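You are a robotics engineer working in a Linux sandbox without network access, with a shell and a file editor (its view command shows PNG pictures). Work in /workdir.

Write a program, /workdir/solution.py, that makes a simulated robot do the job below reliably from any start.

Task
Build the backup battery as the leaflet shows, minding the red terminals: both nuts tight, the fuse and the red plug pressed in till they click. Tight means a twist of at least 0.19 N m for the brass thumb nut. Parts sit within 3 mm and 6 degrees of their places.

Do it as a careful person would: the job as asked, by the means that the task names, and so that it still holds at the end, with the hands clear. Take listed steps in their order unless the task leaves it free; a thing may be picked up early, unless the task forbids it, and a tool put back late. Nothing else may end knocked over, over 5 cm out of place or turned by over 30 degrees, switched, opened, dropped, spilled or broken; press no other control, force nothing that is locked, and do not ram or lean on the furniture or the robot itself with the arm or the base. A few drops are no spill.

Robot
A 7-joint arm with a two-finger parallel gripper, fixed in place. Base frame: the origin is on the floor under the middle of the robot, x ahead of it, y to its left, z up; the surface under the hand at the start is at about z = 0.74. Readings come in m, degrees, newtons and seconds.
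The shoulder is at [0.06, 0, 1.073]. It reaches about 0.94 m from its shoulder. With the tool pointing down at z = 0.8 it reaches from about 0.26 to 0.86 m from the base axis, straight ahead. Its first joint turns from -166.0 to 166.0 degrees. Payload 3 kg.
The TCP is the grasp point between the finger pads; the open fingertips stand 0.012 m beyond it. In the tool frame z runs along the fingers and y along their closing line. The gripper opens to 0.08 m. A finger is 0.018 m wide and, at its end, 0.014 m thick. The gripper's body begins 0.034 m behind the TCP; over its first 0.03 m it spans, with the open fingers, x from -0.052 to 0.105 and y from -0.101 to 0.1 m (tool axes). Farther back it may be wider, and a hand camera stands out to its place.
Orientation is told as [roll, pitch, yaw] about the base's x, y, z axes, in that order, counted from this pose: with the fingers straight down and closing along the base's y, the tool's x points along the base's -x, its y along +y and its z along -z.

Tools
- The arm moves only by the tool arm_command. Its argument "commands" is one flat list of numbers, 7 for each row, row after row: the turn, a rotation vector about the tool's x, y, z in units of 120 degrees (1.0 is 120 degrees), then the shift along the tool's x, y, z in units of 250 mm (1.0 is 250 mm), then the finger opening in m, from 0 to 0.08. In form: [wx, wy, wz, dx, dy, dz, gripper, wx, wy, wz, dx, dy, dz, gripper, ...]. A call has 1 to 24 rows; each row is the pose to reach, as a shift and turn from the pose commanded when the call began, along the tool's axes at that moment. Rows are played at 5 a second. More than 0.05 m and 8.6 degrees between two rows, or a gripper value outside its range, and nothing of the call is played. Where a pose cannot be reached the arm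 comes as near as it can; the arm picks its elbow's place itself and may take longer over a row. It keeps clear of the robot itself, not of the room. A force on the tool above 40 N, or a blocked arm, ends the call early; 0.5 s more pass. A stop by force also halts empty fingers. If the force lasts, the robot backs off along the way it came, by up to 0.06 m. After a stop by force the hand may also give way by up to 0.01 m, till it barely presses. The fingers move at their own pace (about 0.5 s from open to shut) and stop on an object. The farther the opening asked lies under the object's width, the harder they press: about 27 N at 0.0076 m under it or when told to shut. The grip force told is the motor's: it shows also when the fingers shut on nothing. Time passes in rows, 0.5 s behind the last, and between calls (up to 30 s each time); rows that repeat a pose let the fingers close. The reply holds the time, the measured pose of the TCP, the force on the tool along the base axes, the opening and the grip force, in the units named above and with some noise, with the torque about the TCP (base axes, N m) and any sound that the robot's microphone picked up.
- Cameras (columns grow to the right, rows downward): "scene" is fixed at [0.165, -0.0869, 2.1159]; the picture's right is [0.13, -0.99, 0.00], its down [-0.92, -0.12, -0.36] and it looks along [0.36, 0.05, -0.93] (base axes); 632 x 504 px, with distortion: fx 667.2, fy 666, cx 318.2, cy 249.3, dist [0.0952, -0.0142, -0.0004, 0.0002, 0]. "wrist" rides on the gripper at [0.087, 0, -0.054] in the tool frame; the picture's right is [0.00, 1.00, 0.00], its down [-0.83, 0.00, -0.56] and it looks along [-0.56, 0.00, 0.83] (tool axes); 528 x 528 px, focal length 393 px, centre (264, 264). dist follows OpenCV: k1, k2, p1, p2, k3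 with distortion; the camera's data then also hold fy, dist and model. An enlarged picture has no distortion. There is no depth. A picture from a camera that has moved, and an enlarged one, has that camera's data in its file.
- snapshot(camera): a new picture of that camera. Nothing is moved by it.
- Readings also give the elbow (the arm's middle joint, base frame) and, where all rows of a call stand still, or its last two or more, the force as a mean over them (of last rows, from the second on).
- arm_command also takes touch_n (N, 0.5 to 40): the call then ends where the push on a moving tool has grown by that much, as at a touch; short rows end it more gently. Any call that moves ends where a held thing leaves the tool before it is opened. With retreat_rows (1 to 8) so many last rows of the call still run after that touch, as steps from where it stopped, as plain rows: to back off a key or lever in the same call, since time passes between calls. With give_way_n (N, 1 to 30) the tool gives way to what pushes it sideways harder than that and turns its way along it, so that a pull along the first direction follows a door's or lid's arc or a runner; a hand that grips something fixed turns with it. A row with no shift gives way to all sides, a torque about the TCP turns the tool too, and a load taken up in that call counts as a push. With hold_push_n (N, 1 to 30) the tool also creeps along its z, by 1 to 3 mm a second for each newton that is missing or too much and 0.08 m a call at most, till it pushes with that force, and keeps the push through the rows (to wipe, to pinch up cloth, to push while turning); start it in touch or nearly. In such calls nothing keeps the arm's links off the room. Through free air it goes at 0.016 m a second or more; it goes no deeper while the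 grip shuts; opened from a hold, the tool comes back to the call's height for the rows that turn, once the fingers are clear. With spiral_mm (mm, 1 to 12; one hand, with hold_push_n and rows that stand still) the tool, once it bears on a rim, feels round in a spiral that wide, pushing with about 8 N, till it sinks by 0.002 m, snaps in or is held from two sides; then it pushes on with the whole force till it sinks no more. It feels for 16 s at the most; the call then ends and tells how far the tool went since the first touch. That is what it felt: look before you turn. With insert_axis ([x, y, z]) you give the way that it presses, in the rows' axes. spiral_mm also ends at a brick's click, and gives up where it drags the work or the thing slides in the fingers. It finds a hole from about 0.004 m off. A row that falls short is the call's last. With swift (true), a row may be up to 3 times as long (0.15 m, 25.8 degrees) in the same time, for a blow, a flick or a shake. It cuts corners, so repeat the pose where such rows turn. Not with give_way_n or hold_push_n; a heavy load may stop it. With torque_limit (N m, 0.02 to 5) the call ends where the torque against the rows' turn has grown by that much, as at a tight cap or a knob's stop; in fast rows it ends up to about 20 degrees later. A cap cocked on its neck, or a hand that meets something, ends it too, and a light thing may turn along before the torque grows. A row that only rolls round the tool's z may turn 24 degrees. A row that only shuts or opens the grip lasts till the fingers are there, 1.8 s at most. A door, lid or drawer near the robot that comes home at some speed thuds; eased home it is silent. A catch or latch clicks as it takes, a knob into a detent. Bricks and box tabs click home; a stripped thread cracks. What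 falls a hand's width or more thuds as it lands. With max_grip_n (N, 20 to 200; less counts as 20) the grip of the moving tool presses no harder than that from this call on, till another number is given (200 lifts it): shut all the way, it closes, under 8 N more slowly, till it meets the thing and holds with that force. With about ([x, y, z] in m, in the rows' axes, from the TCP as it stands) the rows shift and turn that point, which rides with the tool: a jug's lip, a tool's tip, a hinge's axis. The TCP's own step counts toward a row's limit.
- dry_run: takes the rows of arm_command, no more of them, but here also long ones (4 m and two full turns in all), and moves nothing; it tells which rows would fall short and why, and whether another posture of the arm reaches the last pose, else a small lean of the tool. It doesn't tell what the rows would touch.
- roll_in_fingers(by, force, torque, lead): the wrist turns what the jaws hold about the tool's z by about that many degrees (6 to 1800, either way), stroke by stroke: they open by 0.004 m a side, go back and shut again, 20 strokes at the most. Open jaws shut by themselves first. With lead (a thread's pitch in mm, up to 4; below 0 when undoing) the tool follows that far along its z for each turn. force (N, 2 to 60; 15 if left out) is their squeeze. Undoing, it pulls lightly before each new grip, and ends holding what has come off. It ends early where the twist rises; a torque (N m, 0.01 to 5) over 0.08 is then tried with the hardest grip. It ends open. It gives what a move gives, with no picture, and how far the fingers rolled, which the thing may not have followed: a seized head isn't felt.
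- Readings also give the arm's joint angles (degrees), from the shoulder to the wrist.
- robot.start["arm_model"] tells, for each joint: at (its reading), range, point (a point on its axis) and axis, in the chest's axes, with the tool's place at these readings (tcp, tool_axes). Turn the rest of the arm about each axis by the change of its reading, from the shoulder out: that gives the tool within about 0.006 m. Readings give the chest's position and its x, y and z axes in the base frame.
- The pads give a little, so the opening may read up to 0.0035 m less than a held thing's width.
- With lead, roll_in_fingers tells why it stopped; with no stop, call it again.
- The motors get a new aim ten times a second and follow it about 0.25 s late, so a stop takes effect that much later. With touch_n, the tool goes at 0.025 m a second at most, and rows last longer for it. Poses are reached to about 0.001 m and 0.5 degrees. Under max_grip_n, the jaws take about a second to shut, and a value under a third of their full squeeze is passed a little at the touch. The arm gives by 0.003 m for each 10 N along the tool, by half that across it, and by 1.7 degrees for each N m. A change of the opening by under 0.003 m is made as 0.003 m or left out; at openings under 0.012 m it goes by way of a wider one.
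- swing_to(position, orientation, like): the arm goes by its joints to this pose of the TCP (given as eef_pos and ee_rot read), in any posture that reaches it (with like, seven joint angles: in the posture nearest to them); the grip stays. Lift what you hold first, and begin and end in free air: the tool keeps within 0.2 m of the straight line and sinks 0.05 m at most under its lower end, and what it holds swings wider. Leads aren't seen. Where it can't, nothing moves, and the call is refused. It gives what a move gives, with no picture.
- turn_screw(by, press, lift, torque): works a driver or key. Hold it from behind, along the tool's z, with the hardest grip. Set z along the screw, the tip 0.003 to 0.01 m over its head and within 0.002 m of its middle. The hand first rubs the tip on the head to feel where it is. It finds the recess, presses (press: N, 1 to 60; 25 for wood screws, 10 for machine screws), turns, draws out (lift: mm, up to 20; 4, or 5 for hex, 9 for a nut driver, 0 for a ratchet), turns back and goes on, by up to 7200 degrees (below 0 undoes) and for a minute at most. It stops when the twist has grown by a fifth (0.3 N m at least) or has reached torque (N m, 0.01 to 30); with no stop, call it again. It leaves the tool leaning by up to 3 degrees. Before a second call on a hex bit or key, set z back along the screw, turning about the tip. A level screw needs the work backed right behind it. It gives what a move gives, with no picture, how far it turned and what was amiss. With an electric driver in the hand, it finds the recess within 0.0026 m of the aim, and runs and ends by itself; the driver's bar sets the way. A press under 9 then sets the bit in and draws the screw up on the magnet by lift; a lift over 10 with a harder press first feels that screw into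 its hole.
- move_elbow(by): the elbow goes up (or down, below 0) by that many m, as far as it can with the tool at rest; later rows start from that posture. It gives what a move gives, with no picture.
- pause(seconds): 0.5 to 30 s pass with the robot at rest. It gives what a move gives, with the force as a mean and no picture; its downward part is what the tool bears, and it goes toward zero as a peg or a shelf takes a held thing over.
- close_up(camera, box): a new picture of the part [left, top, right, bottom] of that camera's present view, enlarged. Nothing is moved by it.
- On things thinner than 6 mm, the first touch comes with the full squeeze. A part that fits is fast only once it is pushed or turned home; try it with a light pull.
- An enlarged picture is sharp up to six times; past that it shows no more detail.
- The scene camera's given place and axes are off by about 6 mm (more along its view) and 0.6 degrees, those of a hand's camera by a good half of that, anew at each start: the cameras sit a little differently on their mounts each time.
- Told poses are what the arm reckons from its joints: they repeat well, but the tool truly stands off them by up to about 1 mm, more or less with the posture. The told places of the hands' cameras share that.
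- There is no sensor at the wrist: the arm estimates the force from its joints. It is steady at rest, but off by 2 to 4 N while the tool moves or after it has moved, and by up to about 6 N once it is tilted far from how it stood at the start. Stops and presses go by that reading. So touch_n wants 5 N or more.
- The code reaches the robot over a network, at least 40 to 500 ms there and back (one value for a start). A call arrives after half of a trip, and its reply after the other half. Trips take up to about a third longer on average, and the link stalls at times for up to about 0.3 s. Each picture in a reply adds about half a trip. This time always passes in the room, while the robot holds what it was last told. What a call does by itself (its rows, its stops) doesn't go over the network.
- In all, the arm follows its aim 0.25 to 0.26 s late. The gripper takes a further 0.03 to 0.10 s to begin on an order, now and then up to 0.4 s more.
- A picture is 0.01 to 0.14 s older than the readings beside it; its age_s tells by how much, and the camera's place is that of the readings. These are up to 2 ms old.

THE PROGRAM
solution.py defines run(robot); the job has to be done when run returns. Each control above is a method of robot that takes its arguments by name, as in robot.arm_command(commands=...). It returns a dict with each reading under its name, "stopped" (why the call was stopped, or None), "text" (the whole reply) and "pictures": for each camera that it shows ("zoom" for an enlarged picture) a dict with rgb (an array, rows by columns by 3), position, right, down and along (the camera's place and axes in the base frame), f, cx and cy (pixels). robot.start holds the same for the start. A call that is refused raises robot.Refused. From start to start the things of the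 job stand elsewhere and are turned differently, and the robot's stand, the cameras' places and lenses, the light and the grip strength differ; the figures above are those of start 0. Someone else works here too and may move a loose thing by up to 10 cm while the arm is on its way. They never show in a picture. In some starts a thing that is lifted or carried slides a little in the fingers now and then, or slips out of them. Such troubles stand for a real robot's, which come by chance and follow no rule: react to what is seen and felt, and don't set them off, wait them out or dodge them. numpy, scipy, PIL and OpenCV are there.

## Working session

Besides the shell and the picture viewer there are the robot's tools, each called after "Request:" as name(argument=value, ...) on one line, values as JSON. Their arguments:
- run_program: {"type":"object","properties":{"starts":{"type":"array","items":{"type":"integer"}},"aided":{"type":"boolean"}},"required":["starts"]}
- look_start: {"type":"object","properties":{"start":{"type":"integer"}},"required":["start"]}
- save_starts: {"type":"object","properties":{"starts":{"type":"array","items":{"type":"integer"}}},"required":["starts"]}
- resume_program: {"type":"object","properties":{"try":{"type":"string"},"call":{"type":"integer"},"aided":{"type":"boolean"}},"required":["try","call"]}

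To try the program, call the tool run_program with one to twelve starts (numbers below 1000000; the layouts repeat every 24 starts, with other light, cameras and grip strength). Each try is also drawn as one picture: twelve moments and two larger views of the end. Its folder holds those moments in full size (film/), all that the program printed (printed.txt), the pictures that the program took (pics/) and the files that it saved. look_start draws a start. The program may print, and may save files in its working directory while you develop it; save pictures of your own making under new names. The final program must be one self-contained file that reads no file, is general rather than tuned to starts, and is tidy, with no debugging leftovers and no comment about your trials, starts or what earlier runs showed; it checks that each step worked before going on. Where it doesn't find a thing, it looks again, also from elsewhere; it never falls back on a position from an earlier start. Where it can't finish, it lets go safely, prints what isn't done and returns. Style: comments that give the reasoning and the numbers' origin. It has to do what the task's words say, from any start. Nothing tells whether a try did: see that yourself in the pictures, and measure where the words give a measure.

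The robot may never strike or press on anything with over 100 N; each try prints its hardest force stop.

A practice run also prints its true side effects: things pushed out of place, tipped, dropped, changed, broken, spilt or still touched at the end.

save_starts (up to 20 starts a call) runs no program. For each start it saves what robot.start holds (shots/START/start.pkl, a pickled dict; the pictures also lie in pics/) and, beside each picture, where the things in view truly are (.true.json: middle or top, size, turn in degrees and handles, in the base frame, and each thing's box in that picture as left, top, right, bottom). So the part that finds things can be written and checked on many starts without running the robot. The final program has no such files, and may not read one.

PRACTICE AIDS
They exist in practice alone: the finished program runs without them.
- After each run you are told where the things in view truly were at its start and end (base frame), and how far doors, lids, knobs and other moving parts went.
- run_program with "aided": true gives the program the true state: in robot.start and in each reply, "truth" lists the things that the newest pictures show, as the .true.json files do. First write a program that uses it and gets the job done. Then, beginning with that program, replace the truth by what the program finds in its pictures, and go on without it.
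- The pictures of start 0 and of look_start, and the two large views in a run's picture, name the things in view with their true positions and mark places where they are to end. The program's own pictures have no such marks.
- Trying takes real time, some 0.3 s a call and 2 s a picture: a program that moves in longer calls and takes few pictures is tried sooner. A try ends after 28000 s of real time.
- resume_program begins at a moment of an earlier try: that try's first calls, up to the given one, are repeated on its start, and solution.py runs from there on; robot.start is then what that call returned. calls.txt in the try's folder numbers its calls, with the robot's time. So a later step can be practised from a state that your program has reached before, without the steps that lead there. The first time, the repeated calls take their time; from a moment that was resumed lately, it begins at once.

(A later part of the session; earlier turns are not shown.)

```bash
cd /workdir && cat src/i_plan.py
```

```text
# ---------------------------------------------------------------- the leaflet's steps

class Seat:
    """Where a part belongs: its pose in the frame's axes (mm), and the earlier parts that it fits to
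    (0 is the frame, 1 the first cell put in, and so on). At the height gate over the seat it first meets
    them; at the height stop it comes to rest, if it has to be screwed or pressed from there. aside is
    how far it keeps off a pillar till it is past that pillar's top."""

    def __init__(self, label, name, place, on, gate, stop=0, spin=0, aside=0):
        self.label, self.name, self.on, self.T = label, name, on, pose(rz(spin), np.array(place) * MM)
        self.gate, self.stop, self.aside = gate * MM, stop * MM, aside * MM

    def turned(self, spin):
        seat = copy.copy(self)
        seat.T = self.T @ pose(rz(spin))
        return seat


CELL_GATE, DIVIDER_GATE = 42.5 - FLOOR, FLOOR + 88 - RIB_TOP
LINK_Z, LID_Z, LINK_GATE = FLOOR + DISC_TOP, PILLAR_TOP + LID_TOP, POST_TOP - DISC_TOP
SEATS = [
    Seat("the frame", "frame", (0, 0, 0), (), 0),
    # Cells 1 and 3 have their red terminals at the back, then cells 2 and 4 have them in front.
    Seat("cell 1", "cell", (-1.5 * PITCH, 0, FLOOR), (0,), CELL_GATE, aside=2.5),
    Seat("cell 3", "cell", (0.5 * PITCH, 0, FLOOR), (0,), CELL_GATE),
    Seat("cell 2", "cell", (-0.5 * PITCH, 0, FLOOR), (0,), CELL_GATE, spin=180),
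    Seat("cell 4", "cell", (1.5 * PITCH, 0, FLOOR), (0,), CELL_GATE, spin=180, aside=1.8),
    Seat("the left divider", "divider", (-PITCH, 0, RIB_TOP), (1, 3), DIVIDER_GATE),
    Seat("the middle divider", "divider", (0, 0, RIB_TOP), (3, 2), DIVIDER_GATE),
    Seat("the right divider", "divider", (PITCH, 0, RIB_TOP), (2, 4), DIVIDER_GATE),
    Seat("the rear link", "link", (0, POST_Y, LINK_Z), (3, 2), LINK_GATE),
    Seat("the left front link", "link", (-PITCH, -POST_Y, LINK_Z), (1, 3), LINK_GATE),
    Seat("the right front link", "link", (PITCH, -POST_Y, LINK_Z), (2, 4), LINK_GATE),
    Seat("the lid", "lid", (0, 0, PILLAR_TOP), (0,), STUD_TOP - PILLAR_TOP),
    Seat("the left nut", "nut", (-STUD_X, 0, LID_Z), (0,), STUD_TOP - LID_Z, stop=6),
    Seat("the right nut", "nut", (STUD_X, 0, LID_Z), (0,), STUD_TOP - LID_Z, stop=6),
    Seat("the fuse", "fuse", (-SOCKET_X, 0, PILLAR_TOP + FUSE_SEAT - BLADE), (11,), BLADE, stop=6.5),
    Seat("the plug", "plug", (SOCKET_X, 0, PILLAR_TOP + PLUG_SEAT - PIN), (11,), PIN, stop=1.5),
]


def seat_pose(seat, built):
    """The seat as the parts that it fits to now stand."""
    poses = [built[k].T @ inv(SEATS[k].T) @ seat.T for k in seat.on]
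    T = between(poses[0], poses[-1], 0.5)
    return pose(tipping(T[:3, 2], UP) @ T[:3, :3], T[:3, 3])


# ---------------------------------------------------------------- choosing grips

HOVER = 0.09  # from this far over a grip the hand camera has the part in the middle of its picture
PUT_DOWN = {  # the ways that a part stays put on the bare table
    "cell": [np.eye(3), ry(90), ry(-90), rx(90), rx(-90)], "link": [np.eye(3), rx(90), rx(-90), rx(180)],
    "nut": [np.eye(3), rx(90), rx(-90), rx(180)], "lid": [rx(28), rx(90), rx(-90), rx(115), rx(-115)],
    "divider": [ry(90), ry(-90)], "fuse": [ry(90), ry(-90), rx(90), rx(-90)], "plug": [ry(108), ry(-108), rx(90), rx(-90)]}

ROOM_ON_HOLDER = Shape([block("table", 0, 0, 70, 44, 0, 20)])
SLOTS = {"fuse": (-SLOT_X, BLADE, 180), "plug": (SLOT_X, PIN, 30)}  # in the holder: place, depth, steps of turn


def ajar(width):
    """The least opening that frees a part; under 12 mm the jaws would go by way of a wider one."""
    return max(width + 5 * MM, 13 * MM)


def way_up(tools):
    """The way out of a grip: as near to straight up as the pads' faces allow."""
    return unit(UP - tools[..., 2:3, 1] * tools[..., :3, 1])


class Station:
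    """A pose of a part, what each grip costs there (inf where it won't do), and the arm's postures.
    If it is in a seat, stop is how far over its final place."""

    def __init__(self, bench, part, T, grips, seat=None, stop=0.0, room=1 * MM):
        self.T, self.seat, self.stop = T, seat, stop
        self.rest, self.in_holder = self, False  # rest is the station that the part drops into when it is let go
        self.rise = HOVER
        if seat:  # so far over all that is built that a part which has slid in the fingers still clears it
            top = max(thing.corners[:, 2].max() for thing in bench.built)
            self.rise = top + 28 * MM - part.at(T).corners[:, 2].min()
        tools, kin = T @ grips.poses, bench.arm.kin
        self.costs, self.postures = np.full(len(tools), np.inf), np.zeros((len(tools), 7))
        gaps, ways = np.zeros(len(tools)), way_up(tools) * self.rise
        usable = (tools[:, 2, 2] < -0.15) & (np.abs(tools[:, 2, 1]) < 0.65)
        if seat:
            usable &= grips.costs < Grips.MAKESHIFT
        for width in np.unique(grips.widths):
            k = np.nonzero(usable & (grips.widths == width))[0]
            k = k[clearance(tools[k], hand(ajar(width)), [TABLE_TOP, part.at(T)], ways[k], 2 * MM) > room - 1 * MM]
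            gaps[k] = clearance(tools[k], hand(ajar(width)), bench.obstacles(part), ways[k], 7 * MM)
        k = np.nonzero(gaps > room)[0]
        if len(k):
            low, reached = kin.postures(tools[k])
            high, lifted = kin.solve(pose(p=ways[k]) @ tools[k], low, steps=20)
            # The robot picks its elbow's place itself, so the links are given 8 mm more room than the hand.
            gaps[k] = np.minimum(gaps[k], np.minimum(bench.arm_room(low), bench.arm_room(high)) - 8 * MM)
            lean = np.degrees(np.arccos(-tools[k, 2, 2].clip(-1)))
            cramped = (20 - np.minimum(kin.room(low), kin.room(high))).clip(0) / 14
            cost = (lean / 45) ** 2 + 2 * (1 - gaps[k] / (7 * MM)) ** 2 + 2 * cramped ** 2
            # One mishap may be chance; after more of them at much the same tool pose, others are preferred.
            cost += 2.5 * np.maximum(0, sum(alike(tools[k], mishap) for mishap in bench.mishaps) - 1)
            if seat:  # the camera has to see the battery past the load, and sees little if it is level with it
                over = shift(z=seat.gate - stop + 0.01)
                share = bench.in_sight([bench.built[n] for n in seat.on], over @ tools[k], part.at(over @ T))
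                cost += np.where(share > 0.04, 12 * (1 - share / 0.2).clip(0), np.inf)
                eyes = (tools[k] @ bench.camera)[:, 2, 3]
                cost += 2 * (eyes < tools[k, 2, 3] + 20 * MM) + 14 * (eyes < T[2, 3] + 5 * MM) + 100 * (stop - seat.stop)
            self.costs[k], self.postures[k] = np.where(reached & lifted & (gaps[k] > room), cost, np.inf), high


class Planner:
    REGRIP, DEAD_END = 4, 100  # the costs of putting a part down: to take it anew, or with no way on

    def __init__(self, bench):
        self.bench, self.grips = bench, {name: grips_on(name) for name in FACES}

    def goals(self, part, seat, grips):
        """A divider that is a third in its gap or more slides down the rest by itself."""
        T = seat_pose(seat, self.bench.built)
        return [Station(self.bench, part, T @ shift(z=stop) @ twin, grips, seat, stop) for twin in TWINS[part.name]
                for stop in ((0, 0.025, 0.048) if part.name == "divider" else (seat.stop,))]

    def layovers(self, part, seat, grips, thorough=False):
        """Stations on the two barest handy spots of the table, and where the hand can lean farther: on top
        of the wooden holder, in its slots, and for the round-pinned plug in its socket, turned any way."""
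        bench = self.bench
        places, radius = bench.places, np.linalg.norm(bench.places[..., :2], axis=2)
        free = np.min([bench.margin.clip(None, 0.15)] + [bench.distance_to(t) for t in bench.things if t is not part], 0)
        merit = free - 0.3 * np.abs(radius - 0.52) - 0.06 * np.linalg.norm(places - bench.built[0].middle, axis=2)
        spots, stations, slots = [], [], []
        for _ in range(2):
            spots.append(shift(*places.reshape(-1, 3)[merit.argmax()]))
            merit[np.linalg.norm(places - spots[-1][:3, 3], axis=2) < 0.15] = -1
        for holder in bench.named("holder") * (part.name in ("fuse", "plug", "divider")):
            top = upright(holder.T) @ shift(z=holder.shape.size[2])
            if clearance(top @ shift(z=0.003), [Thing("air", ROOM_ON_HOLDER, np.eye(4))], bench.obstacles(part))[0] > 0:
                spots += [top] * (part.name != "plug")
                slots = self.in_holder(part, holder, grips) if part.name in SLOTS else []
        for spot, (k, rest) in itertools.product(spots, enumerate(PUT_DOWN[part.name])):
            if thorough and spot is spots[0]:
                stations += self.on_spot(part, spot, rest, grips, [(1, 0, 0), (-1, 0, 0), (0, 1, 0), (0, -1, 0)])
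            elif k == 0 or angle_between(rest[2], part.T[2, :3]) < 60:
                stations += self.on_spot(part, spot, rest, grips)
        for other in [seat.turned(spin) for spin in range(30, 360, 30) if spin != 180 and seat is SEATS[-1]]:
            stations.append(Station(bench, part, seat_pose(other, bench.built) @ shift(z=4 * MM), grips, other, 4 * MM))
        return stations + slots

    def on_spot(self, part, spot, rest, grips, axes=()):
        """The part on its rest, turned every way, and tipped about the axes by less than would topple it."""
        tips = [np.radians(0.7 * part.shape.toppling(rest, axis)) * np.array(axis) for axis in axes]
        stations = []
        for yaw in range(0, 360, 45):
            R = spot[:3, :3] @ rz(yaw) @ turn([(0, 0, 0)] + [tip for tip in tips if np.linalg.norm(tip) > 0.15]) @ rest
            poses = laid(part.shape, R, np.tile(spot[:2, 3], (len(R), 1)), spot[2, 3] - TABLE)
            stations += self.settling(part, poses, grips)
        return stations

    def in_holder(self, part, holder, grips):
        """The slots have 2 mm of play or more: a part that is in by 6 mm may lean by 16 degrees, and rights itself."""
        (x, depth, step), stations = SLOTS[part.name], []
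        for yaw in range(0, 360, step):
            mouth = holder.T @ pose(rz(yaw), (x * MM, 0, holder.shape.size[2]))
            poses = [mouth @ shift(z=-3 * MM) @ pose(ry(tilt)) @ shift(z=-3 * MM) for tilt in (0, 8, -8, 16, -16)]
            stations += self.settling(part, [mouth @ shift(z=-depth * MM)] + poses, grips)[1:]
        for station in stations:
            station.in_holder = True
        return stations

    def settling(self, part, poses, grips):
        """Stations from all of which the part settles into the first."""
        stations = [Station(self.bench, part, T, grips) for T in poses]
        for station in stations:
            station.rest = stations[0]
            station.costs += min(gap(station.T, poses[0])[1] / 8, 3)
        return stations

    def onward(self, stations, grips):
        """For each station and grip, the cost of the cheapest chain of grips from there to the seat."""
        left = np.array([0 if station.seat in SEATS else self.DEAD_END for station in stations])
        costs = np.array([station.costs for station in stations])
        leaving = np.array([station.rest.costs for station in stations])
        for _ in range(4):
            arriving = (costs + left[:, None]).min(0) + np.where(grips.costs < Grips.MAKESHIFT, grips.costs, np.inf)
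            left = np.minimum(left, (leaving + arriving).min(1) + self.REGRIP)
        return costs + left[:, None]

    def plan(self, parts, seat):
        """Which of the parts to take, with which grip, and the station to take it to. Plain ways are
        tried first, then ways by the table, then all means on one part after the other. Empty if there is no way."""
        usual, best = self.grips[seat.name], (self.DEAD_END,)
        for effort, part in itertools.product(range(3), parts):
            if best[0] < (0, 2 * self.REGRIP, self.DEAD_END)[effort]:
                break
            grips = usual + makeshift_grips(part) if effort == 2 else usual
            start = Station(self.bench, part, part.T, grips).costs + grips.costs
            if np.isinf(start.min()):
                continue
            needed = np.isfinite(start) | (grips.costs < Grips.MAKESHIFT) & (effort > 0)
            grips, start = grips.only(needed), start[needed]
            stations = self.goals(part, seat, grips) + (self.layovers(part, seat, grips, effort == 2) if effort else [])
            totals = start + self.onward(stations, grips)
            s, g = np.unravel_index(totals.argmin(), totals.shape)
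            if totals[s, g] < best[0]:
                best = totals[s, g], part, grips.only([g]), stations[s]
        return best[1:]

    def workable(self, parts, seat):
        """Whether the hand has room both at the seat and at one of the parts."""
        usual = self.grips[seat.name]
        return (any(np.isfinite(Station(self.bench, p, p.T, usual + makeshift_grips(p)).costs.min()) for p in parts)
                and any(np.isfinite(goal.costs.min()) for goal in self.goals(parts[0], seat, usual)))

    def clearing(self, parts, seat):
        """Where there is no plan: one for taking a part, or else a neighbour that is in the way, to a bare spot."""
        bench, movers = self.bench, parts
        if not self.workable(parts, seat):
            movers = []
            for thing in [thing for thing in bench.things if thing.name in FACES and thing not in bench.built + parts]:
                if min(np.linalg.norm(thing.middle - other.middle) for other in parts + bench.built) < 0.17:
                    bench.things.remove(thing)
                    movers += [thing] * self.workable(parts, seat)
                    bench.things.append(thing)
        for part in movers:
            grips = self.grips[part.name] + makeshift_grips(part)
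            stations = self.layovers(part, None, grips)
            if np.linalg.norm(part.middle - apply(stations[0].T, part.shape.centre)) > 0.03:
                totals = Station(bench, part, part.T, grips).costs + grips.costs + [s.costs for s in stations]
                s, g = np.unravel_index(totals.argmin(), totals.shape)
                if np.isfinite(totals[s, g]):
                    return part, grips.only([g]), stations[s]
        return ()

    def slide_grip(self, way):
        """The grip by which the battery can be slid along the way, if there is one and the way is free."""
        bench = self.bench
        grips = sliding_grips(any(thing.name == "lid" for thing in bench.built))
        frame, others = bench.built[0], bench.obstacles(*bench.built)[1:]
        on_table = bench.margin.flat[np.linalg.norm(bench.places - frame.T[:3, 3] - way, axis=2).argmin()] > 0.12
        others = [thing for thing in others if thing.lift < 4 * MM or thing.name not in FACES]  # not what rides on it
        if not on_table or clearance(shift(*unit(way) * 0.004), bench.built, others, way)[0] < 3 * MM:
            return None
        costs = grips.costs + Station(bench, frame, frame.T, grips).costs
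        costs[clearance(frame.T @ grips.poses, hand(0.08), others, way) < 5 * MM] = np.inf
        with bench.supposing(way):
            costs += Station(bench, frame, frame.T, grips).costs
        return grips.only([costs.argmin()]) if np.isfinite(costs.min()) else None

    def make_room(self, parts, seat):
        """The shortest slide of the battery after which one of the parts can be put in: its grip and its way."""
        toward_robot = -unit(self.bench.built[0].middle * (1, 1, 0))
        for distance, angle in itertools.product((0.035, 0.07, 0.11), sorted(range(-150, 181, 30), key=abs)):
            way = distance * rz(angle) @ toward_robot
            grip = self.slide_grip(way)
            with self.bench.supposing(way):
                if grip and self.workable(parts, seat) and self.plan(parts, seat):
                    return grip, way
        raise Setback(f"no grip on a {seat.name} will do")

    def recheck(self, station):
        """The station as it is for the grip that the hand now has on its load; None if that won't do there."""
        bench = self.bench
        grip = Grips(inv(bench.in_hand), [bench.width], [0])
        fresh = Station(bench, bench.held, station.T, grip, station.seat, station.stop, room=0)
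        fresh.rest, fresh.in_holder = station.rest, station.in_holder
        return fresh if np.isfinite(fresh.costs[0]) else None

    def replan(self, seat, regrip):
        """The best station for the load as it is now held; with regrip, one on the table if there is any."""
        bench, load = self.bench, self.bench.load()
        grips = Grips(inv(bench.in_hand), [bench.width], [self.REGRIP]) + self.grips[load.name]
        seat = seat if seat.name == load.name else None
        for thorough in (False, True):
            stations = (self.goals(load, seat, grips) if seat else []) + self.layovers(load, seat, grips, thorough)
            totals = self.onward(stations, grips)[:, 0] + [2 * self.DEAD_END * bool(regrip and s.seat) for s in stations]
            station = np.isfinite(totals.min()) and self.recheck(stations[totals.argmin()])
            if station:
                return station
        raise Setback(f"there is no place for the {load.name} as it is held")
```

```bash
cd /workdir && cat src/j_job.py
```

```text
# ---------------------------------------------------------------- the job

class Job:
    TRIES = 20  # grips and setbacks for one part
    # Where a part is aimed at, try after try (mm): the seats leave 0.5 to 1 mm a side, and chamfers as much again.
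    AIMS = [(0, 0), (0, 0), (0.9, 0), (-0.9, 0), (0, 1.1), (0, -1.1)]

    def __init__(self, robot):
        self.arm = Arm(robot)
        self.bench = Bench(self.arm)
        self.planner = Planner(self.bench)
        self.done = 0  # the number of the last seat whose step is finished
        self.studied = False  # whether the parts for which there is no plan have just been looked at closely
        self.slid = np.zeros(3)  # how far the battery has been slid to make room
        self.goal = self.arm.T  # the tool pose at which a part is to be taken or left next

    # ---- taking and leaving

    def approach(self, part, grip):
        """Hover over the place where the part is to be gripped."""
        self.goal = part.T @ grip.poses[0]
        posture = Station(self.bench, part, part.T, grip).postures[0]
        self.arm.set_jaws(max(grip.widths[0] + 14 * MM, 0.05))
        self.bench.travel(pose(p=way_up(self.goal) * HOVER) @ self.goal, posture)

    def seize(self, part, grip):
        """Go down from the hovering place, with the jaws as wide as there is room for, and shut them."""
        arm, bench = self.arm, self.bench
        tool, width = part.T @ grip.poses[0], grip.widths[0]
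        if np.isinf(Station(bench, part, part.T, grip, room=0.5 * MM).costs[0]) or gap(arm.T, tool)[1] > 20:
            raise Setback(f"the {part.name} lies otherwise than it seemed")
        way = way_up(tool)
        openings = [ajar(width) + extra * MM for extra in (0, 3, 6, 10)]
        gaps = [clearance(tool, hand(o), bench.things, way * HOVER, 3 * MM)[0] for o in openings]
        arm.set_jaws(max(o for o, g in zip(openings, gaps) if g >= gaps[0] - 0.1 * MM))
        bench.go(pose(p=way * 0.04) @ tool)
        if part not in bench.trusted and not bench.outlined(part, bench.look(part.corners, wide=False)):
            bench.trusted.append(part)
            bench.go(pose(p=way * HOVER) @ tool)
            raise Setback(f"the {part.name} seems to have been moved")
        if not (arm.feel(pose(p=way * 0.006) @ tool) and arm.feel(tool)):
            arm.move(pose(p=way * HOVER) @ tool)
            raise Setback(f"the fingers met something on the way to the {part.name}")
        if np.ptp(part.corners[:, 2]) < 5 * MM:  # for a thin part the fingers bear on the table with some 3 N
            arm.move(shift(z=part.lift - min(finger.lift for finger in fingers(tool, width)) - 1 * MM) @ tool)
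        arm.roll([0] * 2, [min(arm.asked, ajar(width - 2 * MM))] * 2)  # with little run-up the pads meet it gently
        arm.set_jaws(0)
        if not max(0.5 * MM, 0.5 * width - 2 * MM) < arm.opening < width + 2 * MM:
            self.unhand(max(width, arm.opening))
            raise Setback(f"the grip on the {part.name} failed")
        return tool

    def unhand(self, width):
        arm = self.arm
        arm.set_jaws(ajar(width))
        tool, way = arm.aim, way_up(arm.aim)
        arm.feel(pose(p=way * 0.025) @ tool)
        self.bench.go(pose(p=way * HOVER) @ tool)

    def take(self, part, grip):
        arm, bench = self.arm, self.bench
        self.approach(part, grip)
        bench.inspect(part)
        tool = self.seize(part, grip)
        bench.hold(part, inv(grip.poses[0]), min(grip.widths[0], arm.opening + 2 * MM))
        arm.feel(shift(z=0.02) @ tool)
        bench.check_hold()
        bench.go(pose(p=way_up(tool) * HOVER) @ tool)
        bench.sight_load(bench.look(bench.load().corners, wide=False))

    def slide(self, grip, way):
        """Slide the battery over the table."""
        arm, bench, frame = self.arm, self.bench, self.bench.built[0]
        self.approach(frame, grip)
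        views = bench.look()
        bench.check_around(views[0])
        bench.sight_battery(views)
        bench.trusted.append(frame)
        tool = self.seize(frame, grip)
        done = arm.feel(shift(*way) @ tool, force=25)
        gone = (arm.T - tool)[:3, 3] * (1, 1, 0)
        bench.shift_battery(shift(*gone) @ frame.T)
        self.slid += gone
        self.unhand(grip.widths[0])
        bench.sight_battery(bench.look())
        if not done:
            raise Setback("the battery met something while it was slid")

    def slide_back(self):
        """Nothing may end over 5 cm out of its place; 4 cm leave some for what the nuts' strokes drag."""
        for share in (1, 0.7, 1, 0.7):
            grip = np.linalg.norm(self.slid) > 0.04 and self.planner.slide_grip(-share * self.slid)
            try:
                if grip:
                    self.slide(grip, -share * self.slid)
            except Setback as setback:
                print(f"the battery: {setback}")

    def let_go(self):
        self.bench.check_hold()
        part = self.bench.release()
        self.unhand(self.bench.width)
        return part

    def carry_to(self, station):
        """Bring the load over the station and see that, as it is held by then, the hand has room there."""
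        bench = self.bench
        self.goal = station.T @ inv(bench.in_hand)
        bench.travel(shift(z=station.rise) @ self.goal, station.postures[0])
        views = bench.look(np.vstack([bench.load().corners, bench.held.at(station.T).corners]))
        bench.sight_load(views)
        bench.check_around(views[0])
        if not self.planner.recheck(station):
            raise Setback(f"the {bench.held.name} has shifted in the fingers")
        return views

    def put_down(self, station):
        arm, bench = self.arm, self.bench
        self.carry_to(station)
        bench.go(shift(z=0.035) @ station.T @ inv(bench.in_hand))
        if station.in_holder:
            return self.stand_up(station)
        if arm.feel(shift(z=0.004) @ station.T @ inv(bench.in_hand)):
            arm.feel(station.T @ inv(bench.in_hand))
        part = self.let_go()
        if gap(station.T, station.rest.T)[1] > 1:
            bench.recover(part)

    def stand_up(self, station):
        """From just over the holder, drop the load into its slot."""
        arm, bench, holder = self.arm, self.bench, self.bench.named("holder")[0]
        local, sunk = inv(holder.T) @ station.T, inv(holder.T) @ station.rest.T

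        def tool(up):
            return shift(z=up) @ holder.T @ local @ inv(bench.in_hand)

        for up in (0.014, 0.009):
            views = bench.look(np.vstack([bench.load().corners, holder.corners]))
            bench.sight_load(views)
            if bench.sight_holder(views) < 0.3:
                bench.go(tool(HOVER))
                bench.recover(holder)
                raise Setback("the holder isn't where it was")
            arm.feel(tool(up))
        arm.feel(tool(0))
        bench.check_hold()
        if (arm.T - tool(0))[2, 3] > 3 * MM:
            bench.go(tool(HOVER))
            raise Setback("it won't go into the holder")
        self.let_go().T = holder.T @ sunk

    # ---- putting a part in

    def insert(self, station):
        """Lower the load into its seat and let go. Returns the part, or None if it won't go in."""
        arm, bench, seat, stop = self.arm, self.bench, station.seat, station.stop

        def goal(up, x=0.0, y=0.0):
            return nearest_twin(seat.name, seat_pose(seat, bench.built) @ shift(x, y, up), station.T)

        def tool(*place):
            return goal(*place) @ inv(bench.in_hand)

        def lower(*places):
            """Tells whether the tool came within 2.5 mm of the last place's height."""
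            arm.feel(*(tool(*place) for place in places))
            bench.check_hold()
            return (arm.T - tool(*places[-1]))[2, 3] < 2.5 * MM

        def sight():
            views = bench.look(np.vstack([bench.load().corners, bench.held.at(goal(seat.gate)).corners]))
            bench.sight_load(views)
            bench.sight_battery(views, seat.on)

        if bench.sight_battery(self.carry_to(station), seat.on) < 0.2:
            bench.recover(bench.built[0])
            raise Setback("the battery isn't where it was")
        past = (PILLAR_TOP - FLOOR - 10) * MM
        by_pillar = [(past + 0.06, seat.aside), (past, seat.aside), (past - 0.03, seat.aside / 3)]
        arm.snapped = False
        if lower(*by_pillar * bool(seat.aside), (seat.gate + 0.012,)):
            for x, y in np.array(self.AIMS) * MM:
                sight()
                for _ in range(4):  # the arm lands better after a move than it corrects at rest
                    lower((seat.gate + 0.005, x, y))
                    lower((seat.gate + 0.0015, x, y))
                    if np.linalg.norm((bench.load().T - goal(0, x, y))[:2, 3]) < 0.3 * MM:
                        break
                if (lower((max(seat.gate - 0.005, stop), x, y))
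                        and (seat.gate < 0.02 or lower((stop + 0.005,))) and lower((stop,))):
                    if seat.gate < 0.02:  # a small part may have swivelled in the fingers instead of going in
                        bench.sight_load(bench.look(bench.load().corners, wide=False))
                    if self.sits(bench.load(), seat, stop):
                        if seat in SEATS[-2:] and arm.T[2, 2] < -0.9:  # loose, it may tip; an upright grip can push
                            self.push_home(arm.aim, stop + 2 * MM)
                        part = self.let_go()
                        part.T = shift(z=seat.stop - stop) @ part.T
                        return part
                bench.go(shift(z=max(0, (goal(seat.gate + 0.008) - bench.load().T)[2, 3])) @ arm.T)
        bench.go(shift(z=(goal(station.rise + stop) - bench.load().T)[2, 3]) @ arm.T)

    def sits(self, part, seat, stop=0.0):
        """Whether the part is in its seat, or at most stop over it, well within the task's 3 mm and 6 degrees."""
        local = inv(seat_pose(seat, self.bench.built)) @ part.T
        skew = angle_between(local[:3, 2], UP) if part.name == "nut" else gap(np.eye(4), nearest_twin(part.name, local, np.eye(4)))[1]
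        x, y, z = apply(local, part.shape.centre) - apply(nearest_twin(part.name, np.eye(4), local), part.shape.centre)
        return np.hypot(x, y) < 2.8 * MM and -3 * MM < z < stop + 2.8 * MM and skew < 5

    def verify(self, part, seat, stop=0.0):
        """See that the part sits, from where the hand is or else from other sides."""
        bench, views, left = self.bench, [], part.T
        for attempt in range(3):
            if attempt:
                bench.vantage(part.middle, 0.22, views)
            views = bench.look(part.corners)
            part.T = left
            edges = adjust([part], views, bench.things, (2, 1), (2, 2, 2, 1.5, 1.5, 2))
            bench.sight_battery(views, seat.on)
            edges = adjust([part], views, bench.things, (1, 0.5), (1, 1, 1, 1, 1, 1))
            bench.paint(views, part)
            orient(part, views)
            if edges > 0.4 and bench.shows(part, views)[0] > 0.1 and self.sits(part, seat, stop):
                part.T = nearest_twin(part.name, part.T, seat_pose(seat, bench.built))
                return True
        part.T = left
        return False

    def choose(self, seat):
        """A plan for the next grip. Empty if, for want of one, something else was done that may help."""
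        bench, planner = self.bench, self.planner
        parts = [part for part in bench.named(seat.name) if part not in bench.built]
        if not parts:
            views = bench.sweep(bench.rng.uniform(-10, 10))
            bench.paint(views)
            bench.take_stock(views)
            return ()
        # One that has fallen onto the battery would be in the way of the others.
        astray = [part for part in parts if (np.abs(apply(inv(bench.built[0].T), part.middle)[:2]) < (0.09, 0.045)).all()]
        plan = astray and planner.plan(astray, seat) or planner.plan(parts, seat)
        if plan or not self.studied:
            self.studied = not plan
            for part in parts * self.studied:  # from afar it may have been seen wrongly
                bench.recover(part)
            return plan
        self.studied = False
        plan = planner.clearing(parts, seat)
        if not plan:
            self.slide(*planner.make_room(parts, seat))
        return plan

    def place(self, seat):
        """Get a part into the seat, by way of the table where no one grip does for both ends of the way."""
        bench, planner = self.bench, self.planner
        station, regrip = None, False
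        for _ in range(self.TRIES):
            try:
                if not bench.held:
                    plan = self.choose(seat)
                    if not plan:
                        continue
                    part, grip, station = plan
                    self.take(part, grip)
                    regrip = grip.costs[0] >= Grips.MAKESHIFT
                if bench.load_edges < 0.3:  # there is no telling how it is held
                    station, regrip = None, True
                station = station and planner.recheck(station) or planner.replan(seat, regrip)
                if not station.seat:
                    self.put_down(station)
                    continue
                part = self.insert(station)
                regrip = True
                if not part:
                    raise Setback("it won't go in")
                if not self.verify(part, station.seat, seat.stop):
                    bench.recover(part)
                    raise Setback("it doesn't sit right")
                if station.seat is seat:
                    bench.built.append(part)
                    return part
            except Setback as setback:
                print(f"{seat.label}: {setback}")
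                bench.mishaps.append(self.goal)
                station = None
        raise Setback(f"{seat.label} isn't in its place")

    # ---- making a part fast

    def hover_over(self, part, turns, height):
        """Go over the part with the tool upright, where it can roll through the turns (degrees from
        the frame's y to the closing line) at this height over the part's foot. Returns the tool's axes at 0."""
        bench, kin = self.bench, self.arm.kin
        choices = []
        for half in (0, 180):
            R = rz(heading(bench.built[0].T[:3, 0]) + half) @ DOWN
            tools = np.array([pose(rz(a) @ R, part.T[:3, 3] + (height + up) * UP) for up in (0.04, 0) for a in turns])
            q = kin.postures(tools[0])[0][0]
            postures, reached = kin.solve(tools, q)
            room = min(clearance(tools, hand(0.03), bench.obstacles(*bench.built)).min(), bench.arm_room(postures).min())
            if reached.all() and room > 2 * MM:
                choices.append((min(kin.room(postures).min(), 30) + room / MM - np.abs(q - self.arm.q).max() / 30, R, q))
        if not choices:
            raise Setback(f"the hand can't stand upright over the {part.name}")
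        _, R, q = max(choices, key=lambda choice: choice[0])
        bench.travel(pose(rz(turns[0]) @ R, part.T[:3, 3] + (height + 0.04) * UP), q)
        return R

    def screw(self, nut, seat):
        """Run the nut down and tighten it. The strokes keep within 35 degrees of the frame's y, where the
        fingers clear the sockets, and their tips stay 8 mm over the nut's foot, above the terminals' caps."""
        arm, bench = self.arm, self.bench
        free, high, low = 30 * MM, (8 + TIP) * MM, (3 + TIP) * MM

        def tool(angle, height):
            return pose(rz(angle) @ R, nut.T[:3, 3] + height * UP)

        def sight():
            """Follow the nut, and the battery that the strokes drag along. Returns the way left to go."""
            views, before = bench.look(nut.corners, wide=False), nut.T
            if adjust([nut], views, bench.things, (3, 1.5, 0.8, 0.5), (0.5, 0.5, 0.01, 1.5, 1.5, 3)) < 0.35:
                nut.T = before
                raise Setback("the nut can't be made out")
            after, nut.T = nut.T, before
            bench.shift_battery(shift(*(after - before)[:2, 3]) @ bench.built[0].T)
            nut.T = after
            return (nut.T - seat_pose(seat, bench.built))[2, 3]

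        arm.set_jaws(free)
        R = self.hover_over(nut, (35, -35), high)
        bench.sight_battery(bench.look(nut.corners))
        left, stalls = sight(), 0
        if not (arm.feel(tool(35, high + 0.012)) and arm.feel(tool(35, high))):
            raise Setback("the fingers met something on the way to the nut")
        while left > 0.6 * MM:  # the height is seen to a millimetre or two; the twist tells the rest
            for _ in range(min(6, int(left / MM / LEAD * 360 / 70) + 1)):
                # Rows of 23 degrees, and a rest at each end because the arm lags behind the jaws.
                bench.go(tool(35, high))
                if stalls:  # the thread hasn't caught: bear on it with some 5 N
                    arm.set_jaws(0)
                    arm.move(tool(35, high - 1.5 * MM))
                if not arm.roll([0, 0, 23, 46, 70, 70, 70, 70, 46, 23, 0], [0] * 7 + [free] * 4):
                    raise Setback(f"a stroke was stopped: {arm.state['stopped']}")
                nut.T = shift(z=-LEAD * MM * 70 / 360) @ nut.T
            before, left = left, sight()
            stalls = stalls + 1 if before - left < 0.35 * MM else 0
            if stalls and left < 3 * MM:
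                break
            if stalls > 2:
                raise Setback("the nut doesn't run down")
        # The pads hold best with the whole knurl between them; that low, they have to keep to the side
        # away from the cap. The twist is felt to about 0.1 N m only, so it has to pass 0.22 N m in four of
        # five strokes, and each of them goes on while the pads slip, which they do at about 0.3 N m.
        start, tight = 30 * (seat.T[0, 3] < 0), []
        while sum(tight[-5:]) < 4:
            if len(tight) == 32:
                raise Setback("the nut doesn't get tight")
            bench.go(tool(start, high))
            if len(tight) % 4 == 0:
                sight()
            arm.feel(tool(start, low))
            arm.set_jaws(0)
            tight.append(not arm.roll(range(5, 31, 5), torque_limit=0.22))
            if tight[-1]:
                arm.roll(np.linspace(0, gap(arm.T, tool(start - 30, low))[1], 5)[1:])
            arm.set_jaws(free)
        arm.feel(shift(z=0.025) @ arm.aim)

    def push_home(self, tool, travel):
        """Push down from the tool pose, 1.5 mm (5 N) more at a time, till the catch is heard. Catches take
        25 N at the most, so one that has borne 31 N in silence was home already. Returns the way gone."""
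        arm, unloaded = self.arm, self.arm.state["wrist_force"][2]
        for depth in np.arange(0, 20, 1.5) * MM:
            moved = arm.play(arm.aim, [shift(z=-depth) @ tool])
            gone = (tool - arm.T)[2, 3]
            if not moved or arm.snapped or gone > travel or arm.state["wrist_force"][2] - unloaded > 31:
                break
        arm.play(arm.aim, [shift(z=1 * MM - gone) @ tool])
        return gone

    def press(self, part):
        """Press the part home with the shut fingertips."""
        arm = self.arm
        top = part.shape.corners[:, 2].max() + TIP * MM
        arm.set_jaws(0)
        tool = pose(self.hover_over(part, (0,), top), part.T[:3, 3] + top * UP)
        arm.feel(shift(z=0.012) @ tool)
        arm.feel(shift(z=0.003) @ tool)
        part.T = shift(z=-self.push_home(tool, 0.012)) @ part.T
        self.bench.go(shift(z=0.05) @ tool)
        arm.set_jaws(0.05)

    def fasten(self, part, seat):
        for _ in range(3):
            try:
                if part.name == "nut":
                    self.screw(part, seat)
                elif not self.arm.snapped:
                    self.press(part)
                if self.verify(part, seat):
                    return
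                self.arm.snapped = False
            except Setback as setback:
                print(f"{seat.label}: {setback}")
                self.arm.set_jaws(0.032)
                self.arm.move(shift(z=0.04) @ self.arm.T)
        raise Setback(f"{seat.label} isn't fast")

    # ---- from first to last

    def build(self):
        self.bench.survey()
        for seat in SEATS[self.done + 1:]:
            part = self.place(seat)
            if seat.stop:
                self.fasten(part, seat)
            self.done += 1
            self.slide_back()

    def withdraw(self):
        """Put down what is still held, if need be by lowering it till it touches, and take the hand away."""
        arm, bench = self.arm, self.bench
        if bench.held:
            try:
                self.put_down(self.planner.replan(SEATS[self.done + 1], regrip=True))
            except Setback:
                if bench.held:
                    arm.feel(shift(z=-bench.load().lift) @ arm.T)
                    self.let_go()
        arm.move(*bench.loft(arm.T, arm.q, 0.28)[:2])


def run(robot):
    job = Job(robot)
    for stage in (job.build, job.withdraw):
        try:
            stage()
        except Setback as setback:
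            print(f"Given up: {setback}.")
    missing = [seat.label for seat in SEATS[job.done + 1:]]
    print(f"Not done: {', '.join(missing)}." if missing else "The battery is built.")
```

```bash
cd /workdir && cat src/h_bench.py
```

```text
# ---------------------------------------------------------------- what stands where

class Bench:
    """The things on the table, kept up to date from the hand camera, and the ways between them."""

    def __init__(self, arm):
        self.arm, self.optics, self.rng = arm, Optics(), np.random.default_rng(0)
        self.things = []  # all but the held one
        self.built = []  # those of them that make up the battery so far, the frame first
        self.held = self.in_hand = None
        self.width = 0.0  # of the held part between the pads
        self.load_edges = 1.0  # the share of its edges that were last found
        self.trusted = []  # things that seemed gone since the last grip, but were found in their places
        self.mishaps = []  # the tool poses that were aimed at when something went amiss
        pictures = arm.robot.start["pictures"]
        self.lens = View(pictures["wrist"], self.optics)
        self.camera = inv(arm.T) @ self.lens.told
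        # The fixed camera is aimed at the work, so it tells in which direction to look.
        eye, along = (np.array(pictures["scene"][key], float) for key in ("position", "along"))
        self.ahead = pose(rz(heading(eye + along * (TABLE - eye[2]) / along[2])))
        self.places = apply(self.ahead, np.stack(np.meshgrid(
            np.arange(0.15, 1.1, 0.007), np.arange(-0.7, 0.7, 0.007), [TABLE], indexing="ij"), -1)[:, :, 0])
        self.margin = None  # how far inside the table's edge the places lie

    def named(self, name):
        return [thing for thing in self.things if thing.name == name]

    def obstacles(self, *ignored):
        return [TABLE_TOP] + [thing for thing in self.things if thing not in ignored]

    def distance_to(self, thing):
        """From each of the places to the thing's footprint."""
        sides = ConvexHull(thing.corners[:, :2]).equations
        return (self.places[..., :2] @ sides[:, :2].T + sides[:, 2]).max(-1)

    def load(self):
        return self.held.at(self.arm.T @ self.in_hand)

    def carried(self):
        return hand(self.arm.opening) + ([self.held.at(self.in_hand)] if self.held else [])

    def arm_room(self, postures):
        """For each posture, the least gap that the wrist and the forearm leave."""
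        _, points, axes = self.arm.kin.forward(postures)
        y, gaps = axes[:, 5], []
        for link, z in ((WRIST, axes[:, 6]), (FOREARM, axes[:, 4])):
            poses = pose(np.stack([np.cross(y, z), y, z], -1), points[:, 5])
            gaps.append(clearance(poses, [Thing("arm", link, np.eye(4))], self.obstacles()))
        return np.minimum(*gaps)

    # ---- getting about

    def loft(self, T, q, floor):
        """The way up from T till nothing hangs lower than floor over the table: straight up as far as
        the arm reaches, then drawn in toward the robot. Returns two poses and the last one's posture."""
        rise = max(0, TABLE + floor - min(apply(T, thing.corners)[:, 2].min() for thing in self.carried()))
        straight = pose(p=np.linspace(rise, 0, 12)[:, None] * UP) @ T
        drawn = pose(p=rise * UP - np.arange(0, 0.3, 0.02)[:, None] * unit(T[:3, 3] * (1, 1, 0))) @ T
        first = straight[self.arm.kin.solve(straight, q)[1].argmax()]
        postures, reached = self.arm.kin.solve(drawn, q, relax=0.2)
        return first, drawn[reached.argmax()], postures[reached.argmax()]

    def clear_between(self, *poses):
        poses = np.array(poses)
        return clearance(poses[:-1], self.carried(), self.obstacles(), np.diff(poses[:, :3, 3], axis=0)).min() > 0

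    def travel(self, T, q):
        """Up, across by the joints, and down to T: as low as leaves 25 mm of room all the way."""
        arm = self.arm
        distance, angle = gap(arm.T, T)
        if distance < 0.06 and angle < 15 and np.abs(arm.q - q).max() < 40 and self.clear_between(arm.T, T):
            return self.go(T)
        for floor, detour in ((0.13, 0), (0.19, 0), (0.25, 0), (0.25, 0.1), (0.3, 0.15)):
            (a0, a1, qa), (b0, b1, qb) = self.loft(arm.T, arm.q, floor), self.loft(T, q, floor)
            stops = [(b1, qb)]
            if detour:
                half = arm.kin.forward((qa + qb) / 2)[0][0]
                half[:3, 3] = unit(half[:3, 3] * (1, 1, 0)) * (0.62 - detour) + UP * max(a1[2, 3], b1[2, 3])
                postures, reached = arm.kin.solve(half, (qa + qb) / 2)
                stops = [(half, postures[0])] * int(reached[0]) + stops
            corners = [qa] + [posture for _, posture in stops]
            way = np.concatenate([np.linspace(*leg, 30) for leg in itertools.pairwise(corners)])
            room = min(clearance(arm.kin.forward(way)[0], self.carried(), self.obstacles()).min(), self.arm_room(way).min())
            if room < 25 * MM or not self.clear_between(b1, b0, T):
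                continue
            if gap(arm.T, a1)[0] > 5 * MM:
                self.go(a0, a1)
            swung = all(arm.swing(*stop) for stop in stops)
            self.check_hold()
            if swung:
                return self.go(b0, T)
        raise Setback("no free way")

    def go(self, *goals):
        done = self.arm.move(*goals)
        self.check_hold()
        if not done:
            raise Setback(f"stopped on the way: {self.arm.state['stopped']}")
        if np.greater(gap(self.arm.T, goals[-1]), (0.01, 5)).any():
            raise Setback("the arm fell short")

    def check_hold(self):
        """Fingers that have closed up have lost their part. It is looked for once it lies still."""
        if self.held and self.arm.opening < max(0.5 * MM, 0.3 * self.width):
            part = self.release()
            part.T = shift(z=-part.lift) @ part.T
            self.arm.set_jaws(0.06)
            self.recover(part)
            raise Setback(f"the {part.name} slipped out of the fingers")

    def hold(self, part, in_hand, width):
        self.things.remove(part)
        self.held, self.in_hand, self.width, self.load_edges = part, in_hand, width, 1.0
        self.trusted, part.views = [], []

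    def release(self):
        """Count the held part among the things on the table again."""
        part, part.T = self.held, self.arm.T @ self.in_hand
        self.things.append(part)
        self.held, self.arm.tip = None, np.zeros(3)
        return part

    # ---- taking pictures

    def look(self, *details, wide=True):
        """A picture from where the hand is, and enlarged ones round each of the sets of points."""
        T, robot, side = self.arm.T, self.arm.robot, self.lens.size[0]
        cover = fingers(T, self.arm.opening) + ([self.load()] if self.held else [])
        pictures = [robot.snapshot(camera="wrist")["pictures"]["wrist"]] if wide else []
        for points in details:
            uv = self.lens.pixels(apply(inv(T @ self.camera @ self.optics.mount), points)).clip(0, side)
            size = np.clip(np.ptp(uv, axis=0).max() * 1.1 + 30, side / 5, side)
            corner = np.clip((uv.min(0) + uv.max(0) - size) / 2, 0, side - size)
            if size < 0.8 * side or not pictures:
                box = np.r_[corner, corner + size].clip(0, side).tolist()
                pictures.append(robot.close_up(camera="wrist", box=box)["pictures"]["zoom"])
        return [View(picture, self.optics, cover) for picture in pictures]

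    def in_sight(self, things, tools, load):
        """For each tool pose, the share of the things' surface that is in the picture and not behind the load."""
        cameras = tools @ self.camera
        points = np.vstack([apply(thing.T, thing.shape.patches[0][::6]) for thing in things])
        rays = points - cameras[:, None, :3, 3]
        seen = self.lens.inside(self.lens.pixels(rays @ cameras[:, :3, :3]))
        i, j = np.nonzero(seen)
        seen[i, j] = load.shape.cast(apply(inv(load.T), cameras[i, :3, 3]), rays[i, j] @ load.T[:3, :3])[0] > 1
        return seen.mean(1)

    def vantage(self, point, distance, views=(), lowest=0.0):
        """Go where the camera has the point in plain sight, from another side than the views had."""
        R = np.array([rz(yaw) @ ry(lean) @ DOWN for yaw in range(0, 360, 20) for lean in (-12, 4, 20)] * 2)
        sight = self.camera[:3, :3] @ unit((0, -0.15, 1))  # above the picture's middle, clear of the fingers
        ranges = np.repeat((distance, distance + 0.07), len(R) // 2)
        eyes = point - R @ sight * ranges[:, None]
        poses = pose(R, eyes - R @ self.camera[:3, 3])
        q, usable = self.arm.kin.postures(poses)
        usable &= np.minimum(clearance(poses, self.carried(), self.obstacles()), self.arm_room(q)) > 28 * MM
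        usable &= poses[:, 2, 3] > TABLE + lowest
        if not usable.any():
            raise Setback("no place to look from")
        others = [thing for thing in self.things if np.linalg.norm(thing.middle - point) > 15 * MM]
        cost = np.abs(q - self.arm.q).max(1) / 200 + 10 * ranges + 1000 * ~usable
        for k in np.nonzero(usable)[0]:
            cost[k] += 4 * hidden(point + 12 * MM * DIRECTIONS[:100:8], eyes[k], others).mean()
            cost[k] -= min([angle_between(eyes[k] - point, view.eye - point) for view in views] + [50]) / 25
        self.travel(poses[cost.argmin()], q[cost.argmin()])

    def sweep(self, aside=0):
        """Pictures of the whole working area, on two arcs well above the leaflet's top (1 m)."""
        views = []
        for radius, height, lean, order in ((0.5, 1.17, 14, 1), (0.68, 1.14, 8, -1)):
            for azimuth in range(-40, 41, 20)[::order]:
                T = self.ahead @ pose(rz(azimuth + aside)) @ pose(ry(lean) @ DOWN, (radius, 0, height))
                q, reached = self.arm.kin.postures(T)
                if reached[0]:
                    self.travel(T, q[0])
                    views += self.look()
        return views

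    # ---- finding things

    def paint(self, views, *ignored):
        for view in views:
            view.paint(thing for thing in self.things if thing not in ignored)

    def locate(self, thing, views, lead, rests, guesses=(), spreads=(3, 2, 1.2)):
        """Give the thing the best pose near the lead. Returns how well the colours (-1 to 1) and the
        edges (0 to 1) bear that out. The views have to be painted without it."""
        def fit(T):
            trial = thing.at(T)
            edges = settle(trial, views, [other for other in self.things if other is not thing], rests, spreads)
            score, area = (a[0] for a in agreement(thing.shape, trial.T[None], views))
            return edges * score, score / (area + 1e-9), edges, trial.T

        poses = list(guesses)
        for T in search(thing.shape, views, lead, self.rng, rests):
            if len(poses) < 4 and all(np.greater(gap(T, other), (0.02, 40)).any() for other in poses):
                poses.append(T)
        _, colours, edges, thing.T = max(map(fit, poses), key=lambda result: result[0])
        if orient(thing, views):
            _, colours, edges, thing.T = fit(thing.T)
        return colours, edges

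    def seek(self, thing, views, rests):
        """Look for the thing anywhere on the table or on the battery. The views have to be painted."""
        ceiling = (0.4 * self.margin).clip(0, 0.06)  # higher up, the room would show past the table's edge
        if self.built:
            ceiling[self.distance_to(self.built[0]) < 0.01] = 0.2
        if thing.name == "battery":  # nobody moves it by more than 10 cm
            ceiling[self.distance_to(self.built[0]) > 0.1] = 0
        heights = np.arange(0.007, ceiling.max(), 0.014)
        grid, finds = self.places[:, :, None] + heights[:, None] * UP, []
        best = list(leads(thing.shape, views, grid, heights < ceiling[..., None]))
        for lead in best[:6] + best[:2] * 4:  # the search goes by chance, so the best leads get more tries
            thing.views = nearest_views(views, lead, 4)
            colours, edges = self.locate(thing, thing.views, lead, rests)
            if colours > 0.2 and edges > 0.25:
                finds.append((colours * edges, thing.T, thing.views))
                if colours > 0.45 and edges > 0.38:
                    break
        if finds:
            _, thing.T, thing.views = max(finds, key=lambda find: find[0])
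            for view in views:
                view.add(thing)
        return bool(finds)

    def gather(self, views, *names):
        for name in names:
            thing = Thing(name, SHAPES[name], np.eye(4))
            if self.seek(thing, views, RESTS[name]):
                self.things.append(thing)

    def survey(self):
        """Find everything. Large things come first, so that their pixels can't pass for small ones."""
        views = []
        for aside in (0, 10, -10):
            views += self.sweep(aside)
            self.optics.white = white_of(views)
            leaflets = find_leaflet(views)
            self.things = list(leaflets)
            self.paint(views)
            self.margin = table_margin(views, self.places)
            self.gather(views, "frame")
            self.built = self.named("frame")
            if self.built and leaflets:
                break
        if not self.built:
            raise Setback("the frame is nowhere to be seen")
        close = []
        for _ in range(5):
            self.vantage(self.built[0].middle, 0.3, close, lowest=0.22)
            close += self.look()
        views += close
        self.calibrate(self.built, views)
        self.things[:len(leaflets)] = find_leaflet(views) or leaflets
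        self.paint(views)
        self.gather(views, *["cell"] * 4)
        self.calibrate([thing for thing in self.things if thing.T[2, 2] > 0.99], views)
        # The dividers hide each other and their rack, so all four are looked for as one.
        pieces = [Thing("divider", SHAPES["divider"], T) for T in RACK_SLOTS] + [Thing("rack", SHAPES["rack"], np.eye(4))]
        whole = Thing("rack", joined(pieces, np.eye(4)), np.eye(4))
        if self.seek(whole, views, STANDING):
            for piece in pieces:
                piece.T, piece.views = whole.T @ piece.T, list(whole.views)
            self.things += pieces
        self.take_stock(views)

    def take_stock(self, views):
        """Look in the painted views for whatever isn't accounted for."""
        for name, count in STOCK.items():
            self.gather(views, *[name] * (count - len(self.named(name))))

    def calibrate(self, things, views):
        """Fit the camera's mount: only with the right one do the things stand still from all sides."""
        for thing in things:
            thing.T = rested(thing, STANDING)[0]
        adjust(things, views, self.things, (4, 2.5, 1.5, 1, 0.7), ON_TABLE, calibrate=True)
        self.paint(views)
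        for thing in things:
            orient(thing, views)

    # ---- keeping up to date

    def shows(self, thing, views):
        """How well the painted views' colours bear the thing out (-1 to 1), and the share of it that they see."""
        score, area = (a[0] for a in agreement(thing.shape, thing.T[None], views, rivals=0))
        return score / (area + 1e-9), area / np.median(thing.shape.patches[2].sum(1))

    def outlined(self, thing, views):
        """Whether the thing's edges are where they should be; they show even where glare washes its colour out."""
        others = [other for other in self.things if other is not thing]
        return adjust([thing.at(thing.T)], views, others, (1.5, 1), (1, 1, 1, 1, 1, 1)) > 0.35

    def recover(self, thing):
        """Find a thing that isn't where it was: look round its old place, then everywhere."""
        sought = self.built if thing in self.built else [thing]
        if thing in self.built:
            thing = Thing("battery", joined(self.built, self.built[0].T), self.built[0].T)
        old, views = thing.T, []
        for everywhere in (False, True):
            if everywhere:
                views = self.sweep()
            else:
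                for _ in range(3):
                    self.vantage(apply(old, thing.shape.centre), 0.36, views, lowest=0.2)
                    views += self.look()
            self.paint(views, *sought)
            if self.seek(thing, views, RESTS.get(thing.name, STANDING)):
                if thing.name == "battery":
                    self.shift_battery(thing.T)
                return
        if thing.name != "battery":
            self.things.remove(thing)
        raise Setback(f"a {thing.name} is nowhere to be seen")

    def shift_battery(self, T):
        change = T @ inv(self.built[0].T)
        for thing in self.built:
            thing.T = change @ thing.T

    @contextmanager
    def supposing(self, way):
        """For planning: the battery as if it had been slid along the way."""
        T = self.built[0].T
        self.shift_battery(shift(*way) @ T)
        yield
        self.shift_battery(T)

    def check_around(self, view, *ignored):
        """Someone may have moved things: whatever the view should show and doesn't is looked for."""
        self.paint([view])
        for thing in self.things:
            if thing.name != "leaflet" and thing not in self.built[1:] + self.trusted + list(ignored):
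                (colours, seen), old = self.shows(thing, [view]), thing.middle
                if seen > 0.4 and colours < 0 and not self.outlined(thing, [view]):
                    self.trusted.append(thing)
                    self.recover(thing)
                    raise Setback(f"a {thing.name} lies {np.linalg.norm(thing.middle - old):.3f} m from where it was")

    def inspect(self, part):
        """Fit a loose part closely from where the hand hovers."""
        views, old = self.look(part.corners), part.T
        self.check_around(views[0], part)
        self.paint(views + part.views, part)
        edges = settle(part, views, self.things, RESTS[part.name], (4, 2, 1))
        if edges < 0.5 and self.shows(part, views)[0] < 0.15:
            part.T = old
            self.recover(part)
            raise Setback(f"the {part.name} isn't where it was")
        part.views = views + (part.views[:3] if gap(old, part.T)[0] < 4 * MM else [])
        self.locate(part, part.views, part.middle, RESTS[part.name], [part.T], (2, 1.2, 0.7))
        part.T = nearest_twin(part.name, part.T, old)

    def sight_load(self, views):
        """Fit the held part in the fingers. The pads square it up, but it may slide and swivel on them:
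        unless it shows as well as before and in the same place, it is sought from other poses too."""
        T, load = self.arm.T, views[0].cover[2]

        def fit(start, *coarse):
            trial = load.at(start)
            if coarse:
                adjust([trial], views, self.things, coarse, (1.5, 8, 2, 5, 0.8, 5), T[:3, :3])
            return adjust([trial], views, self.things, (1.5, 0.8, 0.5), (1, 2, 1.5, 1.5, 0.6, 1.5), T[:3, :3]), trial.T

        for view in views:
            view.cover.remove(load)
        self.paint(views)
        edges, found = fit(load.T)
        if edges < 0.93 * self.load_edges or gap(found, load.T)[0] > 1.5 * MM:
            fits = [fit(shift(z=-drop * MM) @ load.T) for drop in range(3, 19, 3)] + [fit(load.T, 3, 2)]
            fits += [fit(start, 3, 2) for start in search_held(load, views, T, self.rng)[:3]]
            best = max(fits, key=lambda result: result[0])
            if best[0] > 1.06 * edges:
                edges, found = best
        self.load_edges, load.T = edges, found if edges > 0.3 else load.T
        self.in_hand = inv(T) @ load.T
        self.arm.tip = self.in_hand[:3, 3]
        for view in views:
            view.cover.append(load)

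    def sight_holder(self, views):
        """Fit the holder, which only its slots tell end from end. Returns the share of its edges that were found."""
        holder = self.named("holder")[0]
        others = [thing for thing in self.things if thing is not holder]
        ways = [holder.at(rested(holder, STANDING)[0] @ pose(rz(spin))) for spin in (0, 180)]
        edges = [adjust([way], views, others, (3, 1.5, 0.8, 0.5), (0.1, 0.1, 3, 3, 3, 0.5)) for way in ways]
        turned = edges[1] > 1.1 * edges[0]
        holder.T = ways[turned].T
        if turned:
            raise Setback("the holder stands the other way round")
        return edges[0]

    def sight_battery(self, views, closely=()):
        """Fit all that is built as one piece, then the parts with these numbers by themselves. The slack
        in height and tilt takes up the arm's own error in this posture, so that the fit is true as seen
        from the hand. Only where the edges don't bear out a small shift is a larger one tried."""
        frame, flat = self.built[0], rested(self.built[0], STANDING)[0]
        fits = []
        for spreads, slack in (((1.5, 0.8, 0.5), (0.1, 0.1, 0.4, 1, 1, 0.6)), ((5, 3, 1.5, 0.8, 0.5), ON_TABLE)):
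            self.shift_battery(flat)
            fits.append((adjust(self.built, views, self.things, spreads, slack), frame.T))
            if fits[0][0] > 0.42:
                break
        edges, T = fits[-1] if fits[-1][0] > max(1.2 * fits[0][0], 0.35) else fits[0]
        self.shift_battery(T if edges > 0.2 else flat)
        for k in set(closely) - {0}:
            adjust([self.built[k]], views, self.things, (1, 0.6, 0.4), (0.3, 0.3, 0.7, 0.6, 0.6, 0.3))
        return edges
```

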